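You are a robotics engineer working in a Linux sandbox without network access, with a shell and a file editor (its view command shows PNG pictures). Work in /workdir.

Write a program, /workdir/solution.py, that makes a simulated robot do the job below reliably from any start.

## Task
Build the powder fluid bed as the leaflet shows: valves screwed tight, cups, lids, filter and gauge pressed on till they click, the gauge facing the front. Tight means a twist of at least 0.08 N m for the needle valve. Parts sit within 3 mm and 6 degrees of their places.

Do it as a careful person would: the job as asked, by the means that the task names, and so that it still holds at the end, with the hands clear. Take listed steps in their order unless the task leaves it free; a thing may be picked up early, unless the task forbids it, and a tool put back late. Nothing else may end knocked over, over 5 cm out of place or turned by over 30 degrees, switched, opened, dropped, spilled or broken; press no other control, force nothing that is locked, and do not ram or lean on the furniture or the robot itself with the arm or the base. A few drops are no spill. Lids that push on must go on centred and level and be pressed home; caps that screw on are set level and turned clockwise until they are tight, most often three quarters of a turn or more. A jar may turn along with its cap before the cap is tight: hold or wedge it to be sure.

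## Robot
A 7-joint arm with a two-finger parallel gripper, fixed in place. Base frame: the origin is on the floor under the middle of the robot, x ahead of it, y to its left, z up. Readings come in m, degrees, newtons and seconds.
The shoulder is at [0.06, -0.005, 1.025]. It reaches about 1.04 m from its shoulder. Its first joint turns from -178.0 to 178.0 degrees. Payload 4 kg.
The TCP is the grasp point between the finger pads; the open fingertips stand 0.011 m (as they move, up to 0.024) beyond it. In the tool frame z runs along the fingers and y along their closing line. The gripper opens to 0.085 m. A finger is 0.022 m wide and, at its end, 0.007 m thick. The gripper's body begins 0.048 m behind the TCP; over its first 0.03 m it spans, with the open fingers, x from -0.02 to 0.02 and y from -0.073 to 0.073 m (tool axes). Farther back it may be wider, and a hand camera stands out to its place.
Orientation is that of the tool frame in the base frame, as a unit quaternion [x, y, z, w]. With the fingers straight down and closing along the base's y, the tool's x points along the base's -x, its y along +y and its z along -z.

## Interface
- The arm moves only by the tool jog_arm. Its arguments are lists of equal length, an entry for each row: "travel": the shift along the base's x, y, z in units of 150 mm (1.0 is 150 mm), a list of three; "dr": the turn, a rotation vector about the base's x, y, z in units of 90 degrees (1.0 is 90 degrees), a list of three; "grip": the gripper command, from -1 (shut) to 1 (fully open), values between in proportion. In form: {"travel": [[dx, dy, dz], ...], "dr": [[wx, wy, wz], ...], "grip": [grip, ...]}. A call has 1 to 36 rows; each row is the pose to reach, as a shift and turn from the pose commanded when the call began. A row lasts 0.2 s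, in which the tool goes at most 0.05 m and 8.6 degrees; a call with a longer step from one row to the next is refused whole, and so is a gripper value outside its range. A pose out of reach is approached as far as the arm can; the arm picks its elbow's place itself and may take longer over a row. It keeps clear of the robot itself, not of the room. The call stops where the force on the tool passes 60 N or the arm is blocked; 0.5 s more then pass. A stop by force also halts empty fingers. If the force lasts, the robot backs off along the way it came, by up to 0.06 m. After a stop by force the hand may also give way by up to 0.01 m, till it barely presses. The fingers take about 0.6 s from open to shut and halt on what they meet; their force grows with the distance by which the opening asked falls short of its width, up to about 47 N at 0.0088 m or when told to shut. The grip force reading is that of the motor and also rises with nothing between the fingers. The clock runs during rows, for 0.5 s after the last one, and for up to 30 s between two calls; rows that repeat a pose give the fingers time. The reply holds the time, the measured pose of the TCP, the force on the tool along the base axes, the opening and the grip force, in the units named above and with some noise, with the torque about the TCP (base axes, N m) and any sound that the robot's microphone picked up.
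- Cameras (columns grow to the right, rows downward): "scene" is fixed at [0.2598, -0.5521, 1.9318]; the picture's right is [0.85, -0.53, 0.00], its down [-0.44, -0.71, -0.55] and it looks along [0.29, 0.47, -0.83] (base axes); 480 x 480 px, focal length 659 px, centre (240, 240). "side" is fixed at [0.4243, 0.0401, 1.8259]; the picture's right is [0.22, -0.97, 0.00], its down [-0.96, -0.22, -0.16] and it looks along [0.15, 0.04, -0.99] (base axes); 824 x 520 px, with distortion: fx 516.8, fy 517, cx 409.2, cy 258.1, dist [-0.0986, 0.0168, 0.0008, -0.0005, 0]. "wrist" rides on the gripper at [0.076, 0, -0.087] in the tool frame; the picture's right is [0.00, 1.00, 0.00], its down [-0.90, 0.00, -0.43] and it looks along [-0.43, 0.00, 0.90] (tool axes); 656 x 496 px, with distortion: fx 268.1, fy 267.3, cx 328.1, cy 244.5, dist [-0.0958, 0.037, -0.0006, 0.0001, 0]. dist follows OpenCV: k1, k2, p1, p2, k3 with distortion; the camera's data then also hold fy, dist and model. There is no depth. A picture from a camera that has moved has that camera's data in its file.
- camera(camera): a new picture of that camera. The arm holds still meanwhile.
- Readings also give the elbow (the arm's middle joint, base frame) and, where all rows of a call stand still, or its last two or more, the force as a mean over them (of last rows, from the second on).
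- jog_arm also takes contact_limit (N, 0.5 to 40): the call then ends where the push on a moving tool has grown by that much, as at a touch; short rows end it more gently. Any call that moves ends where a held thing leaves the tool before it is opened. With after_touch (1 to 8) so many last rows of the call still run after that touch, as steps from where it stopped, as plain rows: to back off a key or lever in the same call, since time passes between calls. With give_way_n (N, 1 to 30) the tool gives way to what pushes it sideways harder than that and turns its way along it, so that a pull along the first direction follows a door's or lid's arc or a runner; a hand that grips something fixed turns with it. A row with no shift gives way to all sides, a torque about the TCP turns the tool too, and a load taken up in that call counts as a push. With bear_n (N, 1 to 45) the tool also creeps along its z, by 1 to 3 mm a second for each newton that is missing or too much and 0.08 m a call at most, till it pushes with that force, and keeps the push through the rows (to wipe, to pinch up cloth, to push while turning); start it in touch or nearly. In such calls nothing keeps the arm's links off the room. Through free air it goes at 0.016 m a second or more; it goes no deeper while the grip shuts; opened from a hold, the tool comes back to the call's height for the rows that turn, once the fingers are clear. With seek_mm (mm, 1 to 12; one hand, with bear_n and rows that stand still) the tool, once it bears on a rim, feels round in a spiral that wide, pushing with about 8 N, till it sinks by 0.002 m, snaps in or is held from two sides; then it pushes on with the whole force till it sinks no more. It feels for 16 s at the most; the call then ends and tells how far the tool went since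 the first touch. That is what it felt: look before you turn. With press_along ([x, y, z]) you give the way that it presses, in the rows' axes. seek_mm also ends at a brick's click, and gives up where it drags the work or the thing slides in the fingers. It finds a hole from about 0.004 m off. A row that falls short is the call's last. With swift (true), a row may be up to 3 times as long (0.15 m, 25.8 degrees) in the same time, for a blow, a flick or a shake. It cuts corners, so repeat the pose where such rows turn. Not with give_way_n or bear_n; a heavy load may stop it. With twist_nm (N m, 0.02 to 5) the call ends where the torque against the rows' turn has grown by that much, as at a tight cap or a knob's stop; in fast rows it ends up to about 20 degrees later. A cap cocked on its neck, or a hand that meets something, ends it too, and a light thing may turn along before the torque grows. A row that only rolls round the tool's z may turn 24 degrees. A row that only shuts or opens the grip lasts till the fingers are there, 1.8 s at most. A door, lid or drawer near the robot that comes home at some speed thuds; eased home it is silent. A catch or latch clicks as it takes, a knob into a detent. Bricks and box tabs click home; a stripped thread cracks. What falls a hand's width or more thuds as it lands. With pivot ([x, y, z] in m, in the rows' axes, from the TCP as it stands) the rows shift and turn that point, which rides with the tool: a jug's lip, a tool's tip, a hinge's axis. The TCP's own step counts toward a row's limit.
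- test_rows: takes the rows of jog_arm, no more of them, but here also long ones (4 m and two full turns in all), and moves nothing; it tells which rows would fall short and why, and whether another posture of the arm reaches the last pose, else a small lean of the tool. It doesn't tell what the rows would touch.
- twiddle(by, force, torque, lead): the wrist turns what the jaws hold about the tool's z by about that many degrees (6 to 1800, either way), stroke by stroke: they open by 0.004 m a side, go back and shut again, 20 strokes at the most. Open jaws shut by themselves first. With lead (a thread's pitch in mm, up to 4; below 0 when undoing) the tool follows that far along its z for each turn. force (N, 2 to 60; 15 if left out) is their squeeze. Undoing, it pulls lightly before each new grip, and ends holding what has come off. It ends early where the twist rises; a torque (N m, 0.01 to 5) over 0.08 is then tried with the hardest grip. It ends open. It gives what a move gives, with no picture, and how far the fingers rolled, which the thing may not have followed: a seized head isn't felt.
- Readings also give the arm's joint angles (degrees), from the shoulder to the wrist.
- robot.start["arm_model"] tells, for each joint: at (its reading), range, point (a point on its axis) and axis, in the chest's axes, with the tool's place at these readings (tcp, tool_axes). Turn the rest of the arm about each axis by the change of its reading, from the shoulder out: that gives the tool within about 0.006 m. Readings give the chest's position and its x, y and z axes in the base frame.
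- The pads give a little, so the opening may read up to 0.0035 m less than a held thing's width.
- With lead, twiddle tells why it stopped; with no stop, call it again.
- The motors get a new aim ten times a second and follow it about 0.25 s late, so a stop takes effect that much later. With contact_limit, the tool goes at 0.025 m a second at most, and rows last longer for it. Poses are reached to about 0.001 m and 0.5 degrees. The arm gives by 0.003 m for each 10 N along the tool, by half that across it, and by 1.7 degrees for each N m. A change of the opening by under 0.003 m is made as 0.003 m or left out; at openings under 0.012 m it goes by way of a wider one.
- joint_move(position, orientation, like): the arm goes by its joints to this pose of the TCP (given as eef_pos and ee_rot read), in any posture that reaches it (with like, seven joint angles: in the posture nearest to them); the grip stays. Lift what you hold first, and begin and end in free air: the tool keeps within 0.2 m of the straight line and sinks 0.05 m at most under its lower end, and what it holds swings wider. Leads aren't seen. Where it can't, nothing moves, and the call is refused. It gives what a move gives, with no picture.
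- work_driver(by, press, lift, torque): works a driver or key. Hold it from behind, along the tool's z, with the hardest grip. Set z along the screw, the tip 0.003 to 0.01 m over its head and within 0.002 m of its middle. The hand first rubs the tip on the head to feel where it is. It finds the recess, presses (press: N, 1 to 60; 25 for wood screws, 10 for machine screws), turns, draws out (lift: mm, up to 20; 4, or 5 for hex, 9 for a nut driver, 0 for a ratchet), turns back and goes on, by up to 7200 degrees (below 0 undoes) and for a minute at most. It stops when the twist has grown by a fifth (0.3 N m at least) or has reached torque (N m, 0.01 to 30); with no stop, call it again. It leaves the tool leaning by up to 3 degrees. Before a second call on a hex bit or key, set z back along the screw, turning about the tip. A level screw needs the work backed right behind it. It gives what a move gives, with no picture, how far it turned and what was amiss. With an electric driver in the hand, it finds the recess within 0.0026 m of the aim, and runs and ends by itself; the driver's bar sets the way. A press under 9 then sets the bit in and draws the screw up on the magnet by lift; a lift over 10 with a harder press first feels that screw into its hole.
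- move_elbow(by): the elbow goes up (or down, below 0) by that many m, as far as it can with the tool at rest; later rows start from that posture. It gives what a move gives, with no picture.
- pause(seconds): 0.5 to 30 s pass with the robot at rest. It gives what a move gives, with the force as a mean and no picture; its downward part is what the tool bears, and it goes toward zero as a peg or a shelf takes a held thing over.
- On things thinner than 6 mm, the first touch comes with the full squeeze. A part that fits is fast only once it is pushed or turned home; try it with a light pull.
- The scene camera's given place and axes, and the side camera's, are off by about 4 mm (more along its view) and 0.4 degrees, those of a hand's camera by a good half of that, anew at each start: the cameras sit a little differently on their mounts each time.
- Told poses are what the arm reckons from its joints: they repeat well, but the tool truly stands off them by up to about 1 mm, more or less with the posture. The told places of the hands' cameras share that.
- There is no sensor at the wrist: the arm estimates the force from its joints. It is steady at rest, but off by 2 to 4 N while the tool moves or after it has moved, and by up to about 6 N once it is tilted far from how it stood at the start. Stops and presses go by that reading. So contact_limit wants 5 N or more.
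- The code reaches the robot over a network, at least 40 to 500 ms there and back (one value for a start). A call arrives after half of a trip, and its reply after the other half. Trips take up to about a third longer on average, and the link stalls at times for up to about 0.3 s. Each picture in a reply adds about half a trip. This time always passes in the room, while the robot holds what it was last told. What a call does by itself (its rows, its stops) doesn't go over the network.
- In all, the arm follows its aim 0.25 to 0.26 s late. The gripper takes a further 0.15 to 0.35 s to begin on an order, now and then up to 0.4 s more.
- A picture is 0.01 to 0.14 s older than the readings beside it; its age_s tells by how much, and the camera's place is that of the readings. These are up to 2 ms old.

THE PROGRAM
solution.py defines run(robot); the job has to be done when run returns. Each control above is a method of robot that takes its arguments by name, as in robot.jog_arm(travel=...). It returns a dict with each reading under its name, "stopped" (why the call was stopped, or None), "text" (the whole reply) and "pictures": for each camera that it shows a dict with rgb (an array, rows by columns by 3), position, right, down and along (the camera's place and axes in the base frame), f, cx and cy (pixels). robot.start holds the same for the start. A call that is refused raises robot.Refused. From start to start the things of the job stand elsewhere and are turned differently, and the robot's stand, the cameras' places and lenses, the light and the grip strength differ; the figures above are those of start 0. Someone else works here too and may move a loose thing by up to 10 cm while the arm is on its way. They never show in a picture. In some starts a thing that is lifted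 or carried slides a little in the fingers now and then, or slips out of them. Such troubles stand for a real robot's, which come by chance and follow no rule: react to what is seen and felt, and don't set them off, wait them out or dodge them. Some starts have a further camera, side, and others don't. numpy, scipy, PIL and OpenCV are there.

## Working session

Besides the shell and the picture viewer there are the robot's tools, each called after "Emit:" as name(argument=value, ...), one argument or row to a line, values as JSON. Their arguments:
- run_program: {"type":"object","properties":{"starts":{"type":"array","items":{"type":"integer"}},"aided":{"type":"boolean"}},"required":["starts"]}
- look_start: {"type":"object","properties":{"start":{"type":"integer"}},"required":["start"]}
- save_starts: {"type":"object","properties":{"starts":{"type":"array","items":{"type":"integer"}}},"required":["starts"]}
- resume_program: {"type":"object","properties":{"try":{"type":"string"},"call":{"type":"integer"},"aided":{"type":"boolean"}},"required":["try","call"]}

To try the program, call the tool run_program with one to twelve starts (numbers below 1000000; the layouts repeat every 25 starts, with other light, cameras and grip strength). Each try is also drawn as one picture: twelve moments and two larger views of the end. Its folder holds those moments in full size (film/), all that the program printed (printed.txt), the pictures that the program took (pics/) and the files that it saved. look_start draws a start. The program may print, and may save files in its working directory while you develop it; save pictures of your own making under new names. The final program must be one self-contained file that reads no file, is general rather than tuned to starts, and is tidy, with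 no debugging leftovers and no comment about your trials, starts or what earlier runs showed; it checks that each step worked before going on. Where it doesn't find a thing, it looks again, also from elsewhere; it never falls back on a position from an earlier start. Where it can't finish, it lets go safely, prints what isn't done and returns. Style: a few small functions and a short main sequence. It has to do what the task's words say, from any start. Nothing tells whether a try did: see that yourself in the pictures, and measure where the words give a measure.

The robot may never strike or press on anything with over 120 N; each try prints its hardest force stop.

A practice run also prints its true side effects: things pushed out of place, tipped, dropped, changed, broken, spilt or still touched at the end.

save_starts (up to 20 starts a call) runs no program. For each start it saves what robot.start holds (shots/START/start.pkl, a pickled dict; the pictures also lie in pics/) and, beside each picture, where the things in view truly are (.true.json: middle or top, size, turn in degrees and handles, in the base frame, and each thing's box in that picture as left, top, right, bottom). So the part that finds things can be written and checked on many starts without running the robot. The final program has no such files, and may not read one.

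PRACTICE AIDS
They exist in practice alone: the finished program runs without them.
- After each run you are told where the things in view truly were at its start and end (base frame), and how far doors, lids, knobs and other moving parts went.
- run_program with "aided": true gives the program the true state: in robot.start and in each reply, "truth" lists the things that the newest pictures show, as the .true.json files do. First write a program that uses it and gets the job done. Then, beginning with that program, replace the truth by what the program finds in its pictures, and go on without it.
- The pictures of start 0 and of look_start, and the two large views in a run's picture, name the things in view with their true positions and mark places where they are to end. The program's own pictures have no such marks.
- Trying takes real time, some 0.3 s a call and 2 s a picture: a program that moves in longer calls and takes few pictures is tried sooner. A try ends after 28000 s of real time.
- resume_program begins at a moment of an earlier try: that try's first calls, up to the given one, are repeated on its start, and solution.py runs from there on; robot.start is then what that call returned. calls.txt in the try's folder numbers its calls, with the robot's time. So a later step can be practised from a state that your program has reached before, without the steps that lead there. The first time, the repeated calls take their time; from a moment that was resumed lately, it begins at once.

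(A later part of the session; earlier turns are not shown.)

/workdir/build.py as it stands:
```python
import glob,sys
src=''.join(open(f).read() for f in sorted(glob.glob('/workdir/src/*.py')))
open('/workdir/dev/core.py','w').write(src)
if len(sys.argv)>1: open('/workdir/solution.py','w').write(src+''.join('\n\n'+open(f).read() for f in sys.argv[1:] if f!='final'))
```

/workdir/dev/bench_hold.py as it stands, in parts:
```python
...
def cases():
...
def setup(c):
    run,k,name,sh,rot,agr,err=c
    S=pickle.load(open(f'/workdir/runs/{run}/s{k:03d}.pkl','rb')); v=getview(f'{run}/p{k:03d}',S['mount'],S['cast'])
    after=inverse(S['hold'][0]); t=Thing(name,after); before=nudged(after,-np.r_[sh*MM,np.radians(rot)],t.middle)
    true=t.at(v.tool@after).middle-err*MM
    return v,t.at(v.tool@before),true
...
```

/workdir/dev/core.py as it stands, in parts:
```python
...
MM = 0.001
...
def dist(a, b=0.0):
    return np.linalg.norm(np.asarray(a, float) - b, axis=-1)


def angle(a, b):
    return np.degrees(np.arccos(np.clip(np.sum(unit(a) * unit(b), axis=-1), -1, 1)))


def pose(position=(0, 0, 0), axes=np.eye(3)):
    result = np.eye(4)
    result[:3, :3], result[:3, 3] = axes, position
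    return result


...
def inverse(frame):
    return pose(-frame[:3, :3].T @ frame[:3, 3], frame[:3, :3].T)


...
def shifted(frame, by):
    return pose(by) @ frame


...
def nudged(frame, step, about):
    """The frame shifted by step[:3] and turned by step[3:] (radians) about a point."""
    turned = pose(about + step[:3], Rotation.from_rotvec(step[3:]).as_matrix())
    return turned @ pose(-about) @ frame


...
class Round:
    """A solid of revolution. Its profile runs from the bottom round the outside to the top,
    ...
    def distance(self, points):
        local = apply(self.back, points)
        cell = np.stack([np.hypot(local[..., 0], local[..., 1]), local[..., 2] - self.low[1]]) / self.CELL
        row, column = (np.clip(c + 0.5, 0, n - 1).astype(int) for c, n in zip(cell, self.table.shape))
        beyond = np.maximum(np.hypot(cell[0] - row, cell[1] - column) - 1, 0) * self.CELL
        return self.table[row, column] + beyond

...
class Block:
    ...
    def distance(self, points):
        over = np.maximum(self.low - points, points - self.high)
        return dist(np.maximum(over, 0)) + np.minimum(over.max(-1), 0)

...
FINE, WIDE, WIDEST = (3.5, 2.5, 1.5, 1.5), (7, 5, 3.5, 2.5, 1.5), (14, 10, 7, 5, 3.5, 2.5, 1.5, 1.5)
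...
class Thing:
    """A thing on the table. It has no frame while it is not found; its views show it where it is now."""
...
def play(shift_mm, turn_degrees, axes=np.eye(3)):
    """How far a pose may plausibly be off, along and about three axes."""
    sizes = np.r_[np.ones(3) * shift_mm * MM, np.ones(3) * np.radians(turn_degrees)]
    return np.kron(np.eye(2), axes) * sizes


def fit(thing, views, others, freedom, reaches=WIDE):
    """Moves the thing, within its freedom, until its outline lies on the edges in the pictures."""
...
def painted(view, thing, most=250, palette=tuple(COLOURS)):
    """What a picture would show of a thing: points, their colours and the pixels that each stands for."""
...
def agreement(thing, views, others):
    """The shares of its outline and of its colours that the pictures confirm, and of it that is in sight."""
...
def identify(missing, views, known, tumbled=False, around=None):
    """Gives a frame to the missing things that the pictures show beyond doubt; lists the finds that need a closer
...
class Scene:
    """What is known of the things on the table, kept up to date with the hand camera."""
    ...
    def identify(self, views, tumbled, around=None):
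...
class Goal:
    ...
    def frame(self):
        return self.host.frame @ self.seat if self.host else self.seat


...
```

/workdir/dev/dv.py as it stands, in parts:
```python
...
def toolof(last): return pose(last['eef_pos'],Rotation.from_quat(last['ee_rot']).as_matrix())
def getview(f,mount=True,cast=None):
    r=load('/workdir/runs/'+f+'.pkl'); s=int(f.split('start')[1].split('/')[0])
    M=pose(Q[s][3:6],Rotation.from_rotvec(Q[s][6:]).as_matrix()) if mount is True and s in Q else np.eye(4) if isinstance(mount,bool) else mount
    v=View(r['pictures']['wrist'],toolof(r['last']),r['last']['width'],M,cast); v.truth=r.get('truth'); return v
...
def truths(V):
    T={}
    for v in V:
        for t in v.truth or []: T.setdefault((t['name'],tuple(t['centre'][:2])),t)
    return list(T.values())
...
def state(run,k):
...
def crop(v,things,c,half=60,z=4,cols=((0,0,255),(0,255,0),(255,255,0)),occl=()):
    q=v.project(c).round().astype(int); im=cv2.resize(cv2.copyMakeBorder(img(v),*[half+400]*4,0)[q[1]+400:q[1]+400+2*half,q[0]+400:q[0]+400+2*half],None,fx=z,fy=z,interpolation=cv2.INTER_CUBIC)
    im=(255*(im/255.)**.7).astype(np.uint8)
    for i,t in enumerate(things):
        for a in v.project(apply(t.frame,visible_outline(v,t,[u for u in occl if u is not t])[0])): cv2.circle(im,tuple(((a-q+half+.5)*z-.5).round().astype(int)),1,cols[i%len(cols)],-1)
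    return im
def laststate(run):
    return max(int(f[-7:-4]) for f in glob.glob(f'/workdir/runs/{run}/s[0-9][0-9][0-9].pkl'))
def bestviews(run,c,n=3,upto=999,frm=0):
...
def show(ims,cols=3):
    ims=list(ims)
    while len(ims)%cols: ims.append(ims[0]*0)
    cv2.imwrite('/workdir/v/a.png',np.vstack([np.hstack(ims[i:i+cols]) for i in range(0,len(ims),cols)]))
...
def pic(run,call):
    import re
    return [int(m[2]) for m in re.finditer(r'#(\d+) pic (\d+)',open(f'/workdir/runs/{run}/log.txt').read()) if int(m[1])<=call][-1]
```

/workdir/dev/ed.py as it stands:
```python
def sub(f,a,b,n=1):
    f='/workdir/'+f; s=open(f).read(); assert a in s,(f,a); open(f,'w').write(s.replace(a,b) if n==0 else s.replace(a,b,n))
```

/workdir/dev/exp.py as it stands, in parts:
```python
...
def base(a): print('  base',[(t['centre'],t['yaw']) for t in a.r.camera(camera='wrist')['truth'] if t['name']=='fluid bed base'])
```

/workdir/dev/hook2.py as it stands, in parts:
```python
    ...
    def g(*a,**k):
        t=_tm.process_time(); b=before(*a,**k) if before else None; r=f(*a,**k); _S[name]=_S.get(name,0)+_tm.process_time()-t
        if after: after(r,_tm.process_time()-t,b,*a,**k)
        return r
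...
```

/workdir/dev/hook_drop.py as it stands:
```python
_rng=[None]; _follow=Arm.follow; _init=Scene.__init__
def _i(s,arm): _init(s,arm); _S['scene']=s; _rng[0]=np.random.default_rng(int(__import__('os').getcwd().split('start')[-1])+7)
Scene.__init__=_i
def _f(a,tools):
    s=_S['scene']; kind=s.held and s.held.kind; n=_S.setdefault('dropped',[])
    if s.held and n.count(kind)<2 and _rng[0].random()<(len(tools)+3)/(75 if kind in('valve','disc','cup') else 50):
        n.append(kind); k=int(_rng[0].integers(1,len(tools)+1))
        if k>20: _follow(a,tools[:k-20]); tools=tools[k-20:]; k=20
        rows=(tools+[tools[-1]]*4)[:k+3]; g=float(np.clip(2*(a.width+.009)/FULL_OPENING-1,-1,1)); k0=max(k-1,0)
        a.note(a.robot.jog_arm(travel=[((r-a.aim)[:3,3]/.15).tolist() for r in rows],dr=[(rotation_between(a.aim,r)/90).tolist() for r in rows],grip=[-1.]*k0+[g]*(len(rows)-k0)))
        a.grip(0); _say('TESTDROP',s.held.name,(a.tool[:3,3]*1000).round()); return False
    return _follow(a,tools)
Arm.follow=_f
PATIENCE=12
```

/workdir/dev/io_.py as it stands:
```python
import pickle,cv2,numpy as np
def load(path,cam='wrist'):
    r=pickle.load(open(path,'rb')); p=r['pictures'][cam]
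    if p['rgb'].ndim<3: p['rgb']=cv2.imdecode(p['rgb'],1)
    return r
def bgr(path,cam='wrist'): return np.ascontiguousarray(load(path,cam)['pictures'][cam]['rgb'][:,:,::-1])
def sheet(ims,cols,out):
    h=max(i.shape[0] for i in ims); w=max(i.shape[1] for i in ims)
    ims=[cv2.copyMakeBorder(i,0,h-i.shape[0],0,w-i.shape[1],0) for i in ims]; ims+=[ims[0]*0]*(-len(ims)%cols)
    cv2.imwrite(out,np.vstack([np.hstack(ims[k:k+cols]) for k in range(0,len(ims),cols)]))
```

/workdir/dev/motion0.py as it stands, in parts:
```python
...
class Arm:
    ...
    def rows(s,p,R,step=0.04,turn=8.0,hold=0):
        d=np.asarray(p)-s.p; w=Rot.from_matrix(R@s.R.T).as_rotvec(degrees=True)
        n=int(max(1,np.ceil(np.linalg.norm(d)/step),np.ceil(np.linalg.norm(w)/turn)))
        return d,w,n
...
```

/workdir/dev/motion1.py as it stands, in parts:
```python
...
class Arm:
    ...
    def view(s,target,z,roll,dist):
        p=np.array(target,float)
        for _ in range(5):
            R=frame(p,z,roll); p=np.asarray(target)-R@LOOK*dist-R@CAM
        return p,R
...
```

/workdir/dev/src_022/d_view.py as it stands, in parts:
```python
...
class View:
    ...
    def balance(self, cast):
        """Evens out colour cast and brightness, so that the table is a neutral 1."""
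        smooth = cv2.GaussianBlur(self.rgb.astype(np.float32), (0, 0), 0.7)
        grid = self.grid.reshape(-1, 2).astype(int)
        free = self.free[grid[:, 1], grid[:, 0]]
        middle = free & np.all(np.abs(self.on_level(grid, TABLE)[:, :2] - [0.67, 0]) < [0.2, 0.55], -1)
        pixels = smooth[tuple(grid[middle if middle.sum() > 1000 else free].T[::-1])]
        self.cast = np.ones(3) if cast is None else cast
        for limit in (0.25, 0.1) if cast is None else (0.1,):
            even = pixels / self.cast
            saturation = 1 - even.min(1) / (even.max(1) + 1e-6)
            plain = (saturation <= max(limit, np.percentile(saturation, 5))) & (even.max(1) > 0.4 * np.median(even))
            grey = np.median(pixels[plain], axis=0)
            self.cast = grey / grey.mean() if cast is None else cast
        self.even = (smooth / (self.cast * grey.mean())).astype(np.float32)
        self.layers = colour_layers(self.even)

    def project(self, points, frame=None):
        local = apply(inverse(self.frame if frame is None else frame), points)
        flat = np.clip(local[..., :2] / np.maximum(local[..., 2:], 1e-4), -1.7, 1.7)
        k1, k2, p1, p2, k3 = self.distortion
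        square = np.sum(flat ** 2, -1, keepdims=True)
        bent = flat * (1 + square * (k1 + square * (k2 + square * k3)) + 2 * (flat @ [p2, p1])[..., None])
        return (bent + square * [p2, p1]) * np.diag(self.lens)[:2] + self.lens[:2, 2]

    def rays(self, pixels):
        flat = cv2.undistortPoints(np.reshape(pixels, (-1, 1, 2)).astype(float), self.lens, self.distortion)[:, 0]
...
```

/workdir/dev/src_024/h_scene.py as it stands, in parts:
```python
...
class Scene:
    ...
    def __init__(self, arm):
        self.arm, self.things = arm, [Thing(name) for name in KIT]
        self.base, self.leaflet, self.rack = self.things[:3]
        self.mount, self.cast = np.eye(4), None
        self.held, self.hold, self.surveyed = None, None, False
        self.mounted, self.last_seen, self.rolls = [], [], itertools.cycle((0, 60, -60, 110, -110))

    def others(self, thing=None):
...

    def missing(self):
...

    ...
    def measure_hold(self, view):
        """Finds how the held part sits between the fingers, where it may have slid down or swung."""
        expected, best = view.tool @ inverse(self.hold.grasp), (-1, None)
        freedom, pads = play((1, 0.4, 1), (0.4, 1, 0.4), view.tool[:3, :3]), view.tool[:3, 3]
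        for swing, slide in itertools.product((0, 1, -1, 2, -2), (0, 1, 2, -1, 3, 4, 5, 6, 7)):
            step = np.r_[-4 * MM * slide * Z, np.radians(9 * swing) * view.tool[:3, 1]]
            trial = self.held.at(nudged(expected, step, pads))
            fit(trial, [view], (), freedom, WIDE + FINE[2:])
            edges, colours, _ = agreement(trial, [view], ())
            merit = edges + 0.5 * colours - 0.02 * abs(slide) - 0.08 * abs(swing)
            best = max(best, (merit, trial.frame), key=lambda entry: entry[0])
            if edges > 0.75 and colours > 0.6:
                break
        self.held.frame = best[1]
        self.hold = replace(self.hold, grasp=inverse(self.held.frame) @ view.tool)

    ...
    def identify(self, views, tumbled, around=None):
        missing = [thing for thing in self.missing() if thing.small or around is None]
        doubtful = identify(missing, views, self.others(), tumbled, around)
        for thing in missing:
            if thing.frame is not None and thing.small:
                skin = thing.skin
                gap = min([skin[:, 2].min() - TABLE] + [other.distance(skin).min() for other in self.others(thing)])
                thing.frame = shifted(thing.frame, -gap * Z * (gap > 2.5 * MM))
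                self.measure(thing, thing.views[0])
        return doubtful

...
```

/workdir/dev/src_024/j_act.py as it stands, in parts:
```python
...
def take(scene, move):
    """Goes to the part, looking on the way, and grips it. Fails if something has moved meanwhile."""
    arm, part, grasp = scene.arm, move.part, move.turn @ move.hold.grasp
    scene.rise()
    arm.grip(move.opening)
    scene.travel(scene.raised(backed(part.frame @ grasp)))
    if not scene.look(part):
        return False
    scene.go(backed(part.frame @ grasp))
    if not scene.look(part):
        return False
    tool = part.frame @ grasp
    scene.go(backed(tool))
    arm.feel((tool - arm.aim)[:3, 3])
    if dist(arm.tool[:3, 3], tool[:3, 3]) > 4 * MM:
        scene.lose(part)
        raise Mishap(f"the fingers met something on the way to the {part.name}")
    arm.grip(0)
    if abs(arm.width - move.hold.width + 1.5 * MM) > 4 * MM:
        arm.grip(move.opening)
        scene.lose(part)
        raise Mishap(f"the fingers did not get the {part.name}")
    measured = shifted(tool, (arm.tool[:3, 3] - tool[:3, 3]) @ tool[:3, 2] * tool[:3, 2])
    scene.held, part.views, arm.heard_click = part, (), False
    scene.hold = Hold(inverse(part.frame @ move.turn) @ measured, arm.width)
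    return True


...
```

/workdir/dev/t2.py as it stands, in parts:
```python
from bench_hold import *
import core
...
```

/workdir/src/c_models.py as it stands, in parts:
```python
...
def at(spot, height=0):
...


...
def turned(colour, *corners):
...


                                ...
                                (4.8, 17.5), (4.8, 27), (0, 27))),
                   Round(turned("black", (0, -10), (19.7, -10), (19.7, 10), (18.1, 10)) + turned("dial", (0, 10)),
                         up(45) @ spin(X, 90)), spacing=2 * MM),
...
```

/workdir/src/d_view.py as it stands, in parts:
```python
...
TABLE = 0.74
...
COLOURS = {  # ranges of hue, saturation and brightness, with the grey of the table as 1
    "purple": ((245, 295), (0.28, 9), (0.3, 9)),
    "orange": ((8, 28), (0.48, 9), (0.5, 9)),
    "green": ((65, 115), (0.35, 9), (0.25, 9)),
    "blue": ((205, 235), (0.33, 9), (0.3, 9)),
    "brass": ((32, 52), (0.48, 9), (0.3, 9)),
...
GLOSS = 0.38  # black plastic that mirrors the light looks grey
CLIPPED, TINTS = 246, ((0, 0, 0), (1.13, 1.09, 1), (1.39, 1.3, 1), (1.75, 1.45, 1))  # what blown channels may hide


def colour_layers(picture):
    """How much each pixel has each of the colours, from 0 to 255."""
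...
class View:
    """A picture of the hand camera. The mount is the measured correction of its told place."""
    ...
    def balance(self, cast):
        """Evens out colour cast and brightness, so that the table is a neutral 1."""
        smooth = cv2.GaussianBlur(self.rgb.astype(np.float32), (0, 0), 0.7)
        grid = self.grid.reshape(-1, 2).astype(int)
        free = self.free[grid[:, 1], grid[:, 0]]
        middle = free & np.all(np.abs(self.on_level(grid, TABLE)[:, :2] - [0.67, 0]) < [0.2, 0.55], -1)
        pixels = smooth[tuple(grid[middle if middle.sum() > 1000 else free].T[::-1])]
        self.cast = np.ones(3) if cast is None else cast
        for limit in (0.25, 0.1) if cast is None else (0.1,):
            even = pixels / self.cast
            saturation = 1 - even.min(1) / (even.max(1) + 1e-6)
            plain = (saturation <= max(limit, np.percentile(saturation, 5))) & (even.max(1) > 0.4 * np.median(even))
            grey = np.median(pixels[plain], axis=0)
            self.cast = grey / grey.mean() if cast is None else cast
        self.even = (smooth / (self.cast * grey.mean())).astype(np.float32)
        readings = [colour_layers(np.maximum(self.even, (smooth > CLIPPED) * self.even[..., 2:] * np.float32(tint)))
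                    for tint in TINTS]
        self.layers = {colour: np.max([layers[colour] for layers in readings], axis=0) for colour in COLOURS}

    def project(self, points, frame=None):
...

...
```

```bash
cd /workdir; sed -i 's/^for kw in .*/for kw in (dict(zb=-9),dict(zb=-9.5,zf=9.5),dict(zb=-9.4,zf=9.4,rb=19.6,rf=19.6),dict(zb=-9.2,zf=9.6),dict(zb=-9,zf=9),dict(zb=-9,zf=10.3,rb=19.6,rf=19.6),dict(zb=-9.5,zf=9.8,rb=19.6,rf=19.6)):/' dev/t2.py; python3 dev/t2.py
```

```text
{'zb': -9} | back: n19 depth 0.0 err 2.4 agr 0.859 | side: n21 depth -1.2 err 2.1 agr 0.828 | front: n11 depth -1.2 err 2.2 agr 0.786
{'zb': -9.5, 'zf': 9.5} | back: n19 depth 0.3 err 2.3 agr 0.864 | side: n21 depth -1.2 err 2.1 agr 0.834 | front: n11 depth -1.2 err 2.2 agr 0.783
{'zb': -9.4, 'zf': 9.4, 'rb': 19.6, 'rf': 19.6} | back: n19 depth -0.7 err 2.2 agr 0.864 | side: n21 depth -2.1 err 2.6 agr 0.810 | front: n11 depth -1.8 err 2.7 agr 0.784
{'zb': -9.2, 'zf': 9.6} | back: n19 depth -0.4 err 2.2 agr 0.867 | side: n21 depth -1.7 err 2.5 agr 0.797 | front: n11 depth -1.7 err 2.5 agr 0.779
{'zb': -9, 'zf': 9} | back: n19 depth -2.7 err 2.9 agr 0.855 | side: n21 depth -2.8 err 3.5 agr 0.720 | front: n11 depth -2.7 err 3.4 agr 0.748
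{'zb': -9, 'zf': 10.3, 'rb': 19.6, 'rf': 19.6} | back: n19 depth 0.5 err 2.7 agr 0.857 | side: n21 depth -1.2 err 1.8 agr 0.833 | front: n11 depth -0.7 err 1.8 agr 0.808
{'zb': -9.5, 'zf': 9.8, 'rb': 19.6, 'rf': 19.6} | back: n19 depth 0.8 err 2.6 agr 0.872 | side: n21 depth -1.2 err 1.8 agr 0.837 | front: n11 depth -1.0 err 2.0 agr 0.798
```

```bash
cd /workdir; cat > dev/e.py <<'E'
from ed import sub
sub('src/c_models.py','''Round(turned("black", (0, -10), (19.7, -10), (19.7, 10), (18.1, 10)) + turned("dial", (0, 10)),''','''Round(turned("black", (0, -9.6), (19.7, -9.6), (19.7, 9.8), (18.1, 9.8)) + turned("dial", (0, 9.8)),''')
E
python3 dev/e.py; python3 build.py; awk 'length>120' src/*.py
cat > dev/t3.py <<'E'
from bench_hold import *
import sys
C=cases(); seen=set((c[0],c[1]) for c in C)
first=[c for c in C if (c[0],c[1]-1) not in seen and (c[2].split()[-1] in('cup','filter','gauge') or dist(c[3])>2.5 or hash(c[1])%5==0)]
out=[]
for c in first[int(sys.argv[1])::2]:
    v,t,true=setup(c); g=toolof(pickle.load(open(f'/workdir/runs/{c[0]}/p{c[1]-1:03d}.pkl','rb'))['last'])
    hung=v.tool[:3,:3]@g[:3,:3].T@-Z; pads=v.tool[:3,3]; rows=[]
    for fi,fr in enumerate((1,.55)):
      freedom=play((fr,.4,fr),(.4,1,.4),v.tool[:3,:3])
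      for wi,way in enumerate((-Z,hung)[:1+(angle(hung,-Z)>20)]):
        for swing,slide in itertools.product((0,1,-1),(0,1,2,-1,3,4,5,6,7) if not wi else (1,2,3,4)):
            if swing and slide>3: continue
            u=t.at(nudged(t.frame,np.r_[4*MM*slide*way,np.radians(9*swing)*v.tool[:3,1]],pads)); m0=u.middle; fit(u,[v],(),freedom,WIDE+FINE[2:]); e,col,_=agreement(u,[v],())
            rows.append((fi,wi,swing,slide,e,col,dist(u.middle,m0)/MM,*((u.middle-true)/MM+[.3,.5,.3])))
            if not(swing or slide) and e>.85: break
    out.append((c[:3],(t.middle-true)/MM,np.array(rows)))
pickle.dump(out,open(f'dev/hold{sys.argv[1]}.pkl','wb'))
E
(python3 dev/t3.py 0 & python3 dev/t3.py 1; wait); ls -la dev/hold*
```

```text
-rw-r--r-- 1 agent agent 262484 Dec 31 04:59 dev/hold0.pkl
-rw-r--r-- 1 agent agent 246446 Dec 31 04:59 dev/hold1.pkl
```

```bash
cd /workdir; cat > dev/t4.py <<'E'
import pickle,numpy as np,itertools
D=pickle.load(open('dev/hold0.pkl','rb'))+pickle.load(open('dev/hold1.pkl','rb')); print(len(D))
def ev(fi,hung,p0,ps,pw,pm,show=False):
    E=[]
    for c,e0,R in D:
        R=R[(R[:,0]==fi)&(R[:,1]<=hung)]
        m=R[:,4]+.5*R[:,5]-p0*(R[:,3]!=0)-ps*abs(R[:,3])-pw*abs(R[:,2])-pm*np.maximum(R[:,6]-1.5,0); b=R[m.argmax()]; E.append((np.hypot(*b[7:9]),abs(b[9])))
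        if show and (E[-1][0]>2.3 or E[-1][1]>3 or b[3] or b[2]): print(c,e0.round(1),b[1:].round(2).tolist())
    E=np.array(E); return f'lat rms {np.sqrt((E[:,0]**2).mean()):.2f} >2.5: {(E[:,0]>2.5).sum()} >4: {(E[:,0]>4).sum()} | z rms {np.sqrt((E[:,1]**2).mean()):.2f} >3: {(E[:,1]>3).sum()}'
for a in itertools.product((0,1),(0,1),(0,.05),(.02,.01),(.08,),(0,.03)): print(a,ev(*a))
ev(1,1,.05,.01,.08,0,True)
E
python3 dev/t4.py
```

```text
210
(0, 0, 0, 0.02, 0.08, 0) lat rms 1.39 >2.5: 6 >4: 1 | z rms 0.84 >3: 2
(0, 0, 0, 0.02, 0.08, 0.03) lat rms 1.38 >2.5: 5 >4: 1 | z rms 0.82 >3: 1
(0, 0, 0, 0.01, 0.08, 0) lat rms 1.40 >2.5: 7 >4: 1 | z rms 0.94 >3: 4
(0, 0, 0, 0.01, 0.08, 0.03) lat rms 1.40 >2.5: 7 >4: 1 | z rms 0.81 >3: 1
(0, 0, 0.05, 0.02, 0.08, 0) lat rms 1.38 >2.5: 5 >4: 1 | z rms 0.80 >3: 0
(0, 0, 0.05, 0.02, 0.08, 0.03) lat rms 1.38 >2.5: 5 >4: 1 | z rms 0.79 >3: 0
(0, 0, 0.05, 0.01, 0.08, 0) lat rms 1.38 >2.5: 5 >4: 1 | z rms 0.80 >3: 0
(0, 0, 0.05, 0.01, 0.08, 0.03) lat rms 1.38 >2.5: 5 >4: 1 | z rms 0.78 >3: 0
(0, 1, 0, 0.02, 0.08, 0) lat rms 1.35 >2.5: 6 >4: 0 | z rms 0.83 >3: 2
(0, 1, 0, 0.02, 0.08, 0.03) lat rms 1.34 >2.5: 5 >4: 0 | z rms 0.80 >3: 1
(0, 1, 0, 0.01, 0.08, 0) lat rms 1.36 >2.5: 7 >4: 1 | z rms 0.93 >3: 4
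(0, 1, 0, 0.01, 0.08, 0.03) lat rms 1.35 >2.5: 6 >4: 0 | z rms 0.78 >3: 1
(0, 1, 0.05, 0.02, 0.08, 0) lat rms 1.34 >2.5: 5 >4: 0 | z rms 0.79 >3: 0
(0, 1, 0.05, 0.02, 0.08, 0.03) lat rms 1.33 >2.5: 5 >4: 0 | z rms 0.78 >3: 0
(0, 1, 0.05, 0.01, 0.08, 0) lat rms 1.34 >2.5: 5 >4: 1 | z rms 0.78 >3: 0
(0, 1, 0.05, 0.01, 0.08, 0.03) lat rms 1.33 >2.5: 5 >4: 0 | z rms 0.77 >3: 0
(1, 0, 0, 0.02, 0.08, 0) lat rms 1.40 >2.5: 6 >4: 1 | z rms 0.98 >3: 5
(1, 0, 0, 0.02, 0.08, 0.03) lat rms 1.41 >2.5: 6 >4: 1 | z rms 0.89 >3: 3
(1, 0, 0, 0.01, 0.08, 0) lat rms 1.43 >2.5: 8 >4: 1 | z rms 1.03 >3: 5
(1, 0, 0, 0.01, 0.08, 0.03) lat rms 1.41 >2.5: 6 >4: 1 | z rms 0.95 >3: 4
(1, 0, 0.05, 0.02, 0.08, 0) lat rms 1.39 >2.5: 5 >4: 1 | z rms 0.78 >3: 1
(1, 0, 0.05, 0.02, 0.08, 0.03) lat rms 1.37 >2.5: 4 >4: 1 | z rms 0.73 >3: 0
(1, 0, 0.05, 0.01, 0.08, 0) lat rms 1.38 >2.5: 5 >4: 1 | z rms 0.78 >3: 1
(1, 0, 0.05, 0.01, 0.08, 0.03) lat rms 1.37 >2.5: 4 >4: 1 | z rms 0.73 >3: 0
(1, 1, 0, 0.02, 0.08, 0) lat rms 1.31 >2.5: 6 >4: 1 | z rms 0.96 >3: 5
(1, 1, 0, 0.02, 0.08, 0.03) lat rms 1.31 >2.5: 6 >4: 0 | z rms 0.87 >3: 3
(1, 1, 0, 0.01, 0.08, 0) lat rms 1.35 >2.5: 8 >4: 1 | z rms 1.01 >3: 5
(1, 1, 0, 0.01, 0.08, 0.03) lat rms 1.33 >2.5: 6 >4: 1 | z rms 0.93 >3: 4
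(1, 1, 0.05, 0.02, 0.08, 0) lat rms 1.29 >2.5: 5 >4: 1 | z rms 0.76 >3: 1
(1, 1, 0.05, 0.02, 0.08, 0.03) lat rms 1.26 >2.5: 4 >4: 0 | z rms 0.71 >3: 0
(1, 1, 0.05, 0.01, 0.08, 0) lat rms 1.29 >2.5: 5 >4: 1 | z rms 0.76 >3: 1
(1, 1, 0.05, 0.01, 0.08, 0.03) lat rms 1.27 >2.5: 4 >4: 1 | z rms 0.70 >3: 0
('016_start62', 109, 'filter') [-0.5  1.8  0.1] [0.0, 0.0, 0.0, 0.82, 0.95, 1.32, 1.09, 2.1, 0.21]
('016_start65', 63, 'green cup') [-1.2  0.2  6.4] [0.0, 0.0, 1.0, 0.72, 0.84, 1.84, -0.24, 0.21, 1.08]
('016_start67', 53, 'green cup') [-1.   0.4  8.1] [0.0, 0.0, 2.0, 0.69, 0.93, 1.1, 0.06, 0.11, 0.08]
('016_start67', 64, 'orange cup') [-0.2 -0.6  2. ] [0.0, 0.0, 1.0, 0.86, 0.86, 1.98, -0.01, -1.29, -0.09]
('020_start70', 87, 'gauge') [-0.6  2.5 12.3] [0.0, 0.0, 3.0, 0.77, 0.79, 2.19, -0.03, 0.81, 0.68]
('021_start75', 89, 'gauge') [ 2.1 -1.1 -1.1] [0.0, 0.0, 0.0, 0.61, 0.61, 1.31, 2.48, 0.7, -1.17]
('021_start82', 48, 'green cup') [ 1.3 -0.6  7.8] [0.0, 0.0, 2.0, 0.73, 0.88, 2.12, 0.17, 1.4, 0.2]
('021_start82', 61, 'purple cup') [-0.  -0.1  1.5] [0.0, 0.0, 0.0, 0.89, 0.94, 2.54, 0.78, 2.41, 0.39]
('021_start93', 83, 'gauge') [-0.2  0.4 26.6] [0.0, 0.0, 6.0, 0.98, 1.0, 1.47, 1.3, 0.11, 2.57]
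('016_start62', 48, 'green cup') [1.3 1.  0.8] [0.0, 0.0, 0.0, 0.66, 0.94, 0.72, 1.42, 2.2, 0.94]
('016_start62', 103, 'gauge') [0.3 0.3 0.2] [0.0, 0.0, 1.0, 0.86, 0.99, 2.01, -0.28, -0.64, -2.42]
('020_start73', 81, 'gauge') [-1.9 -0.   0.7] [0.0, 0.0, -1.0, 0.81, 0.83, 2.17, -2.51, -0.74, 3.46]
('020_start74', 58, 'purple cup') [-0.  -0.4  2. ] [0.0, 0.0, 1.0, 0.88, 0.87, 2.81, 0.3, -2.34, -0.23]
('021_start75', 53, 'green cup') [ 0.4  0.5 15.2] [0.0, 0.0, 4.0, 0.77, 0.74, 0.98, 0.37, 0.89, 0.41]
('021_start77', 95, 'purple lid') [-1.3 -1.   6.7] [0.0, 0.0, 1.0, 0.83, 0.97, 1.5, -0.86, -0.82, 1.55]
('021_start79', 68, 'orange lid') [-0.7  0.1  3.5] [0.0, 0.0, 1.0, 0.77, 0.99, 1.46, 1.06, 0.76, 0.1]
('021_start93', 78, 'filter') [1.1 0.1 0.7] [0.0, 0.0, 1.0, 0.73, 0.86, 2.56, -0.54, -0.06, -1.51]
('022_start85', 142, 'purple cup') [ 1.2  0.8 20.7] [0.0, 0.0, 5.0, 0.76, 0.88, 1.28, 1.2, 0.03, 0.74]
('027_start224', 67, 'purple cup') [-0.4  0.3  1.5] [0.0, 0.0, 1.0, 0.87, 0.89, 2.74, -0.23, -1.33, -0.49]
('027_start253', 74, 'orange cup') [  2.1 -10.   -1.7] [1.0, 0.0, 4.0, 0.88, 0.9, 2.15, -0.03, 4.35, -0.66]
```

```bash
cd /workdir; cat > dev/e.py <<'E'
from ed import sub
sub('src/h_scene.py','''        """Finds how the held part sits between the fingers, where it may have slid down or swung."""
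        expected, best = view.tool @ inverse(self.hold.grasp), (-1, None)
        freedom, pads = play((1, 0.4, 1), (0.4, 1, 0.4), view.tool[:3, :3]), view.tool[:3, 3]
        for swing, slide in itertools.product((0, 1, -1, 2, -2), (0, 1, 2, -1, 3, 4, 5, 6, 7)):
            step = np.r_[-4 * MM * slide * Z, np.radians(9 * swing) * view.tool[:3, 1]]
            trial = self.held.at(nudged(expected, step, pads))
            fit(trial, [view], (), freedom, WIDE + FINE[2:])
            edges, colours, _ = agreement(trial, [view], ())
            merit = edges + 0.5 * colours - 0.02 * abs(slide) - 0.08 * abs(swing)
''','''        """Finds how the held part sits between the fingers: it may have swung, or slid down before or after turning."""
        expected, best = view.tool @ inverse(self.hold.grasp), (-1, None)
        freedom, pads = play((0.8, 0.4, 0.8), (0.4, 1, 0.4), view.tool[:3, :3]), view.tool[:3, 3]
        former_up = (view.tool @ inverse(self.gripped_at))[:3, 2]
        slides = [-4 * MM * steps * Z for steps in (0, 1, 2, -1, 3, 4, 5, 6, 7)]
        slides += [-4 * MM * steps * former_up for steps in range(1, 6) if angle(former_up, Z) > 20]
        for swing, slide in itertools.product((0, 9, -9, 18, -18), slides):
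            trial = self.held.at(nudged(expected, np.r_[slide, np.radians(swing) * view.tool[:3, 1]], pads))
            fit(trial, [view], (), freedom, WIDE + FINE[2:])
            edges, colours, _ = agreement(trial, [view], ())
            merit = edges + 0.5 * colours - dist(slide) ** 0.5 - 0.009 * abs(swing)
''')
sub('src/h_scene.py','self.held, self.hold, self.surveyed = None, None, False','self.held, self.hold, self.gripped_at, self.surveyed = None, None, None, False')
sub('src/j_act.py','scene.held, part.views, arm.heard_click = part, (), False','scene.held, scene.gripped_at, part.views, arm.heard_click = part, arm.tool, (), False')
E
python3 dev/e.py; python3 build.py; awk 'length>120' src/*.py
cat > dev/t.py <<'E'
from dv import *
ims=[]
for run,calls in (('027_start255',(315,330,416,558)),):
  for c in calls:
    k=pic(run,c); v,sc=state(run,k)
    for p in ([.5405,-.024,.791],[.61,-.073,.791],[.6795,-.123,.791]):
        t=Thing('disc',pose(np.array(p)-.0049*Z)); o=[sc.base]
        fit(t,[v],o,play((3,3,.7),(.01,.01,5))); print(c,p,np.round(agreement(t,[v],o),2))
    ims.append(cv2.merge([v.layers['white'],v.layers['cream'],v.layers['wood']]))
show(ims,2)
E
python3 dev/t.py
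```

```text
315 [0.5405, -0.024, 0.791] [0.88 0.83 1.  ]
315 [0.61, -0.073, 0.791] [0.62 0.   1.  ]
315 [0.6795, -0.123, 0.791] [0.86 0.   0.08]
330 [0.5405, -0.024, 0.791] [0.9  0.82 1.  ]
330 [0.61, -0.073, 0.791] [0.44 0.   1.  ]
330 [0.6795, -0.123, 0.791] [0.79 0.   0.04]
416 [0.5405, -0.024, 0.791] [0 0 0]
416 [0.61, -0.073, 0.791] [1.   0.68 0.64]
416 [0.6795, -0.123, 0.791] [0.87 0.82 1.  ]
558 [0.5405, -0.024, 0.791] [0.92 0.82 1.  ]
558 [0.61, -0.073, 0.791] [0.92 0.82 1.  ]
558 [0.6795, -0.123, 0.791] [0.85 0.34 0.05]
```

View /workdir/v/a.png

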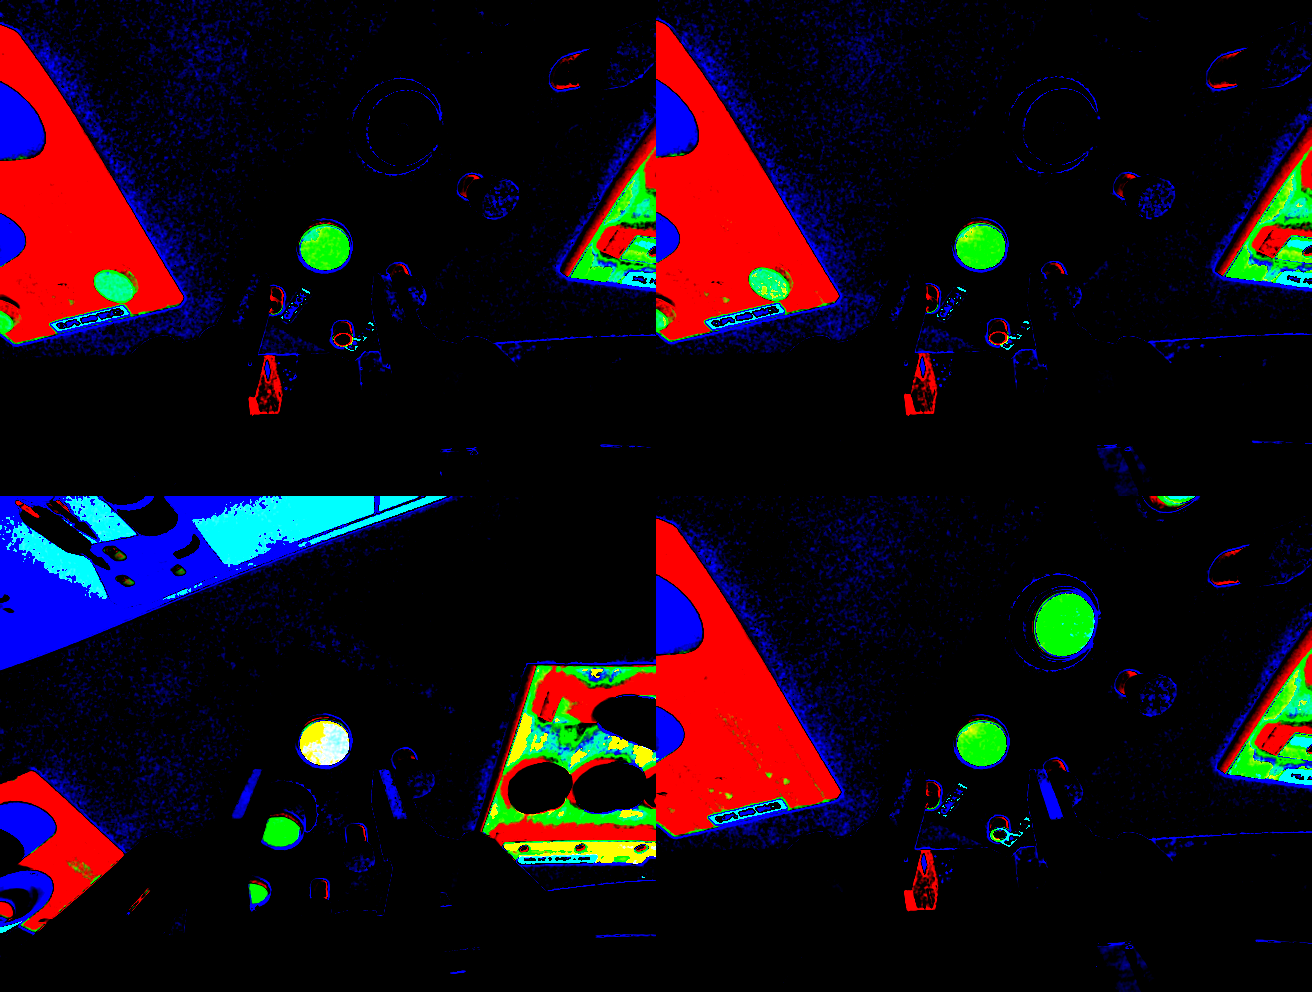

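```bash
cd /workdir; cat > dev/bench_survey.py <<'E'
from dv import *
import sys,core
TN={'valve':'needle valve','disc':'porous disc','cup':'powder cup','lid':'cup lid','filter':'air filter','gauge':'air gauge'}
runs=[d.split('/')[-1] for p in sys.argv[3:] for d in sorted(glob.glob(f'/workdir/runs/{p}*'))][int(sys.argv[1])::2]; gain=float(sys.argv[2])
def mk(run,k,mount,cast):
    r=load(f'/workdir/runs/{run}/p{k:03d}.pkl'); p=r['pictures']['wrist']; p['rgb']=np.clip(p['rgb']*gain,0,255).astype(np.uint8)
    v=View(p,toolof(r['last']),r['last']['width'],mount,cast); v.truth=r.get('truth'); return v
for run in runs:
    t0=time.time(); S=pickle.load(open(f'/workdir/runs/{run}/s012.pkl','rb'))
    V=[mk(run,k,S['mount'],None) for k in range(10)]; cast=np.median([v.cast for v in V],0)
    for v in V: v.balance(cast)
    V+=[mk(run,k,S['mount'],cast) for k in range(10,13)]
    sc=Scene(None); identify([sc.base,sc.leaflet],V[:10],[])
    if sc.base.frame is None: print(run,'NO BASE'); continue
    be=dist(sc.base.frame[:3,3],S['things'][0][1][:3,3])/MM; sc.base.frame=S['things'][0][1]
    doubt=sc.identify(V,False); T=truths(V); bad=[]
    for t in sc.things:
        if t.frame is None:
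            d=[round(min(dist(u['centre'],x.middle) for u in T if u['name']==TN[t.kind])/MM) for x in doubt if x.name==t.name][:3] if t.small else ''
            bad.append(f'{t.name} missing{d}')
        elif t.small:
            e=min(dist(u['centre'],t.middle) for u in T if u['name']==TN[t.kind])/MM
            if e>4: bad.append(f'{t.name} OFF {e:.0f}')
    print(run,f'{time.time()-t0:.0f}s base {be:.0f}',bad,flush=True)
E
(python3 dev/bench_survey.py 0 1 020 021 022 027 & python3 dev/bench_survey.py 1 1 020 021 022 027; wait) 2>&1 | sort
```

```text
Still running in the background as job /tmp/bash_jobs.1000/f6b9d564c827 (pid 9591).
```

```bash
cat /tmp/bash_jobs.1000/f6b9d564c827/stdout
```

```text
020_start69 56s base 0 ['disc missing[6, 1]']
020_start70 52s base 0 ['disc missing[5]']
020_start71 54s base 0 []
020_start72 57s base 0 []
020_start73 51s base 0 []
020_start74 47s base 0 []
021_start75 43s base 0 []
021_start76 55s base 0 []
021_start77 55s base 0 []
021_start79 50s base 0 []
021_start81 62s base 0 ['disc missing[9, 8, 3]', 'disc missing[9, 8, 3]']
021_start82 56s base 0 []
021_start93 52s base 0 ['disc missing[4]']
022_start78 55s base 0 ['orange lid missing[]']
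022_start80 55s base 0 []
022_start83 52s base 0 []
022_start84 58s base 0 []
022_start85 48s base 0 []
022_start86 49s base 0 []
027_start209 52s base 0 []
027_start224 46s base 0 ['disc missing[9, 502, 492]', 'orange lid missing[]']
027_start238 51s base 0 []
027_start253 47s base 0 []
027_start255 45s base 0 ['rack board missing', 'filter OFF 14', 'gauge OFF 15', 'valve OFF 12', 'valve OFF 13', 'orange lid missing[]', 'green lid OFF 6']
027_start257 53s base 0 []
```

```bash
cd /workdir; grep -A22 -m1 "^SEARCH" runs/027_start255/log.txt | cut -c1-120; cat > dev/t.py <<'E'
from dv import *
ims=[]
for run in ('027_start255','027_start224','022_start78'):
    v,sc=state(run,laststate(run)); S=pickle.load(open(f'/workdir/runs/{run}/s030.pkl','rb')); f=dict(S['things'])['orange lid']; t=Thing('orange lid',f)
    for k in bestviews(run,t.middle,2,9):
        v=getview(f'{run}/p{k:03d}',S['mount'],S['cast']); p,c,_=painted(v,t); q=v.project(p).round().astype(int)
        px=v.rgb[q[:,1],q[:,0]]; ev=v.even[q[:,1],q[:,0]]; h=cv2.cvtColor(ev[None],cv2.COLOR_RGB2HSV)[0]
        print(run,k,np.percentile(px,(25,75),axis=0).tolist(),np.percentile(h,(25,75),axis=0).round(2).tolist(),S['cast'].round(2),v.layers['orange'][q[:,1],q[:,0]].mean())
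        ims.append(crop(v,[],t.middle,100,2)); 
        v.rgb=cv2.merge([v.layers['orange'],v.layers['cream'],v.layers['wood']]); ims.append(crop(v,[],t.middle,100,2))
show(ims,4)
E
python3 dev/t.py
```

```text
SEARCH 68s False doubt []
    rack board [563.9, -366.5, 753.7] [0.81, 0.65, 0.76] 
    cup board [552.4, 239.7, 749.0] [0.78, 0.8, 0.68] 
    filter [651.4, -337.5, 788.3] [0.91, 0.68, 1.0] err[0.4, 1.5, 0.3] tilt 0/0
    gauge [633.4, -426.1, 787.0] [0.86, 0.81, 1.0] err[0.4, 0.9, 0.0] tilt 0/0
    valve [497.4, -352.8, 773.5] [1.0, 0.63, 1.0] err[0.4, 1.2, 1.5] tilt 0/0
    disc [471.2, 288.9, 762.5] [0.86, 0.87, 1.0] err[0.2, 0.9, -0.5] tilt 0/0
    valve [485.7, -411.6, 772.5] [1.0, 0.59, 1.0] err[0.7, 1.4, 0.5] tilt 0/0
    disc [500.3, 160.3, 762.5] [0.89, 0.76, 1.0] err[0.3, 1.3, -0.5] tilt 0/0
    valve [508.9, -294.1, 772.7] [0.97, 0.63, 1.0] err[0.9, 0.9, 0.7] tilt 0/0
    disc [485.8, 224.7, 762.8] [0.88, 0.75, 1.0] err[0.8, 0.7, -0.2] tilt 0/0
    purple cup [631.6, 196.3, 788.3] [0.91, 0.62, 1.0] err[0.6, 1.3, 0.3] tilt 0/0
    purple lid [566.2, -367.0, 764.6] [0.9, 0.92, 1.0] err[1.2, 1.0, -0.4] tilt 0/0
    orange cup [605.2, 313.2, 788.5] [0.86, 0.65, 1.0] err[0.2, 1.2, 0.5] tilt 0/0
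    orange lid [553.4, -432.4, 764.2] [0.76, 0.9, 1.0] err[1.4, -0.4, -0.8] tilt 0/0
    green cup [538.6, 264.5, 777.5] [0.91, 0.9, 1.0] err[0.6, 1.5, 0.5] tilt 92/91
    green lid [578.8, -302.6, 764.9] [0.86, 0.96, 1.0] err[0.8, 0.4, -0.1] tilt 0/0
PLAN 0.3s cost 0.0 valve [485.7, -411.6, 772.5] pitch 0 w25 open 41 holdcost 0.0 -> base [501.0, -80.0, 766.0] tilt 0
#29 jog_a1 t103 p[570.4,-75.3,894.8] F[-0.6,-0.2,-0.2] Tz-0.08 w85.2 j[-28,41,-34,84,24,63,91]  
#30 jog_a2 t105 p[570.4,-75.3,894.8] F[-0.6,-0.2,-0.3] Tz-0.05 w40.8 j[-28,41,-34,84,24,63,91]  
#31 jog_a24 t110 p[485.3,-411.9,863.9] F[-0.9,0.0,-0.4] Tz-0.29 w40.8 j[-42,47,3,68,-2,64,3]  
#32 pic 13
  look True 0.9s valve [485.7, -411.7, 772.7] err[0.7, 1.3, 0.7] tilt 0/0
027_start255 4 [[252.0, 183.0, 97.0], [255.0, 205.0, 121.0]] [[34.23, 0.41, 1.12], [40.47, 0.53, 1.13]] [1.09 1.02 0.89] 4.29665071770335
027_start255 5 [[253.0, 178.0, 104.0], [255.0, 201.0, 127.0]] [[30.53, 0.39, 1.37], [35.98, 0.5, 1.38]] [1.09 1.02 0.89] 34.502347417840376
027_start224 3 [[252.0, 161.0, 90.0], [255.0, 182.0, 110.0]] [[27.34, 0.48, 1.29], [30.76, 0.56, 1.3]] [1.08 1.01 0.91] 88.25365853658536
027_start224 4 [[253.0, 186.25, 127.0], [255.0, 220.75, 165.75]] [[29.14, 0.22, 1.21], [41.27, 0.4, 1.23]] [1.08 1.01 0.91] 34.28217821782178Traceback (most recent call last):
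  File "/workdir/dev/t.py", line 4, in <module>
    v,sc=state(run,laststate(run)); S=pickle.load(open(f'/workdir/runs/{run}/s030.pkl','rb')); f=dict(S['things'])['orange lid']; t=Thing('orange lid',f)
                                                  ~~~~^^^^^^^^^^^^^^^^^^^^^^^^^^^^^^^^^^^^^^
FileNotFoundError: [Errno 2] No such file or directory: '/workdir/runs/022_start78/s030.pkl'
```

View /workdir/v/a.png

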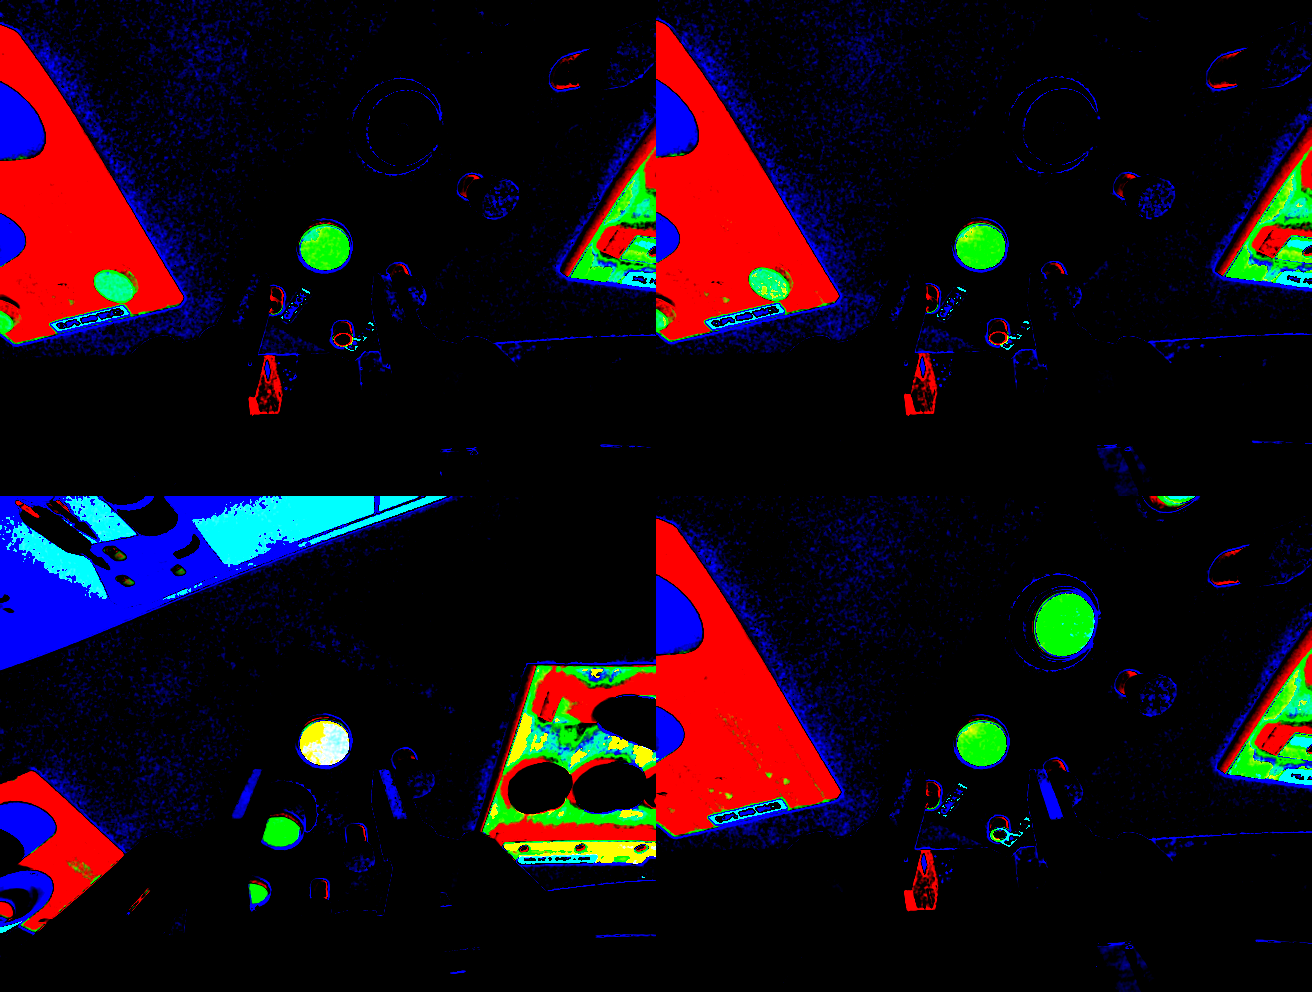

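```bash
cd /workdir; cat > dev/e.py <<'E'
from ed import sub
sub('src/d_view.py','''CLIPPED, TINTS = 246, ((0, 0, 0), (1.13, 1.09, 1), (1.39, 1.3, 1), (1.75, 1.45, 1))  # what blown channels may hide
''','''CLIPPED = 246  # a channel at this level may hide more red, or the tint of white, cream or wood
MORE_RED, TINTS = ((1.1, 1, 1), (1.2, 1, 1), (1.33, 1, 1)), ((1.13, 1.09, 1), (1.39, 1.3, 1), (1.65, 1.38, 1))
''')
sub('src/d_view.py','''        readings = [colour_layers(np.maximum(self.even, (smooth > CLIPPED) * self.even[..., 2:] * np.float32(tint)))
                    for tint in TINTS]
        self.layers = {colour: np.max([layers[colour] for layers in readings], axis=0) for colour in COLOURS}
''','''        self.layers = colour_layers(self.even)
        if (smooth > CLIPPED).any():
            self._read_clipped(smooth > CLIPPED)

    def _read_clipped(self, clipped):
        blown = clipped.any(-1)
        pixels = self.even[blown]
        hidden = np.array([pixels * gain for gain in MORE_RED] + [pixels[:, 2:] * tint for tint in TINTS], np.float32)
        for colour, shares in colour_layers(np.maximum(pixels, hidden * clipped[blown])).items():
            self.layers[colour][blown] = np.maximum(self.layers[colour][blown], shares.max(0))
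''')
sub('src/h_scene.py','''        for thing in missing:
            if thing.frame is not None and thing.small:
                skin = thing.skin
                gap = min([skin[:, 2].min() - TABLE] + [other.distance(skin).min() for other in self.others(thing)])
                thing.frame = shifted(thing.frame, -gap * Z * (gap > 2.5 * MM))
''','''        supports_known = all(thing.small for thing in self.missing())
        for thing in missing:
            if thing.frame is not None and thing.small:
                skin = thing.skin
                gap = min([skin[:, 2].min() - TABLE] + [other.distance(skin).min() for other in self.others(thing)])
                thing.frame = shifted(thing.frame, -gap * Z * (gap > 2.5 * MM and supports_known))
''')
E
python3 dev/e.py; python3 build.py; awk 'length>120' src/*.py
(python3 dev/bench_survey.py 0 1 027 022_start78 020_start69 & python3 dev/bench_survey.py 1 1 027 022_start78 020_start69; wait) 2>&1 | sort
```

```text
020_start69 58s base 0 ['disc missing[6, 1]']
022_start78 60s base 0 []
027_start209 50s base 0 []
027_start224 50s base 0 ['disc missing[9, 502, 492]', 'orange lid missing[1, 9]']
027_start238 49s base 0 []
027_start253 48s base 0 []
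027_start255 56s base 0 []
027_start257 55s base 0 []
```

```bash
cd /workdir; rm -rf dev/src_024; cp -r src dev/src_028; python3 build.py dev/hook.py dev/hook2.py dev/hook_drop.py
```

```text
(no output)
```

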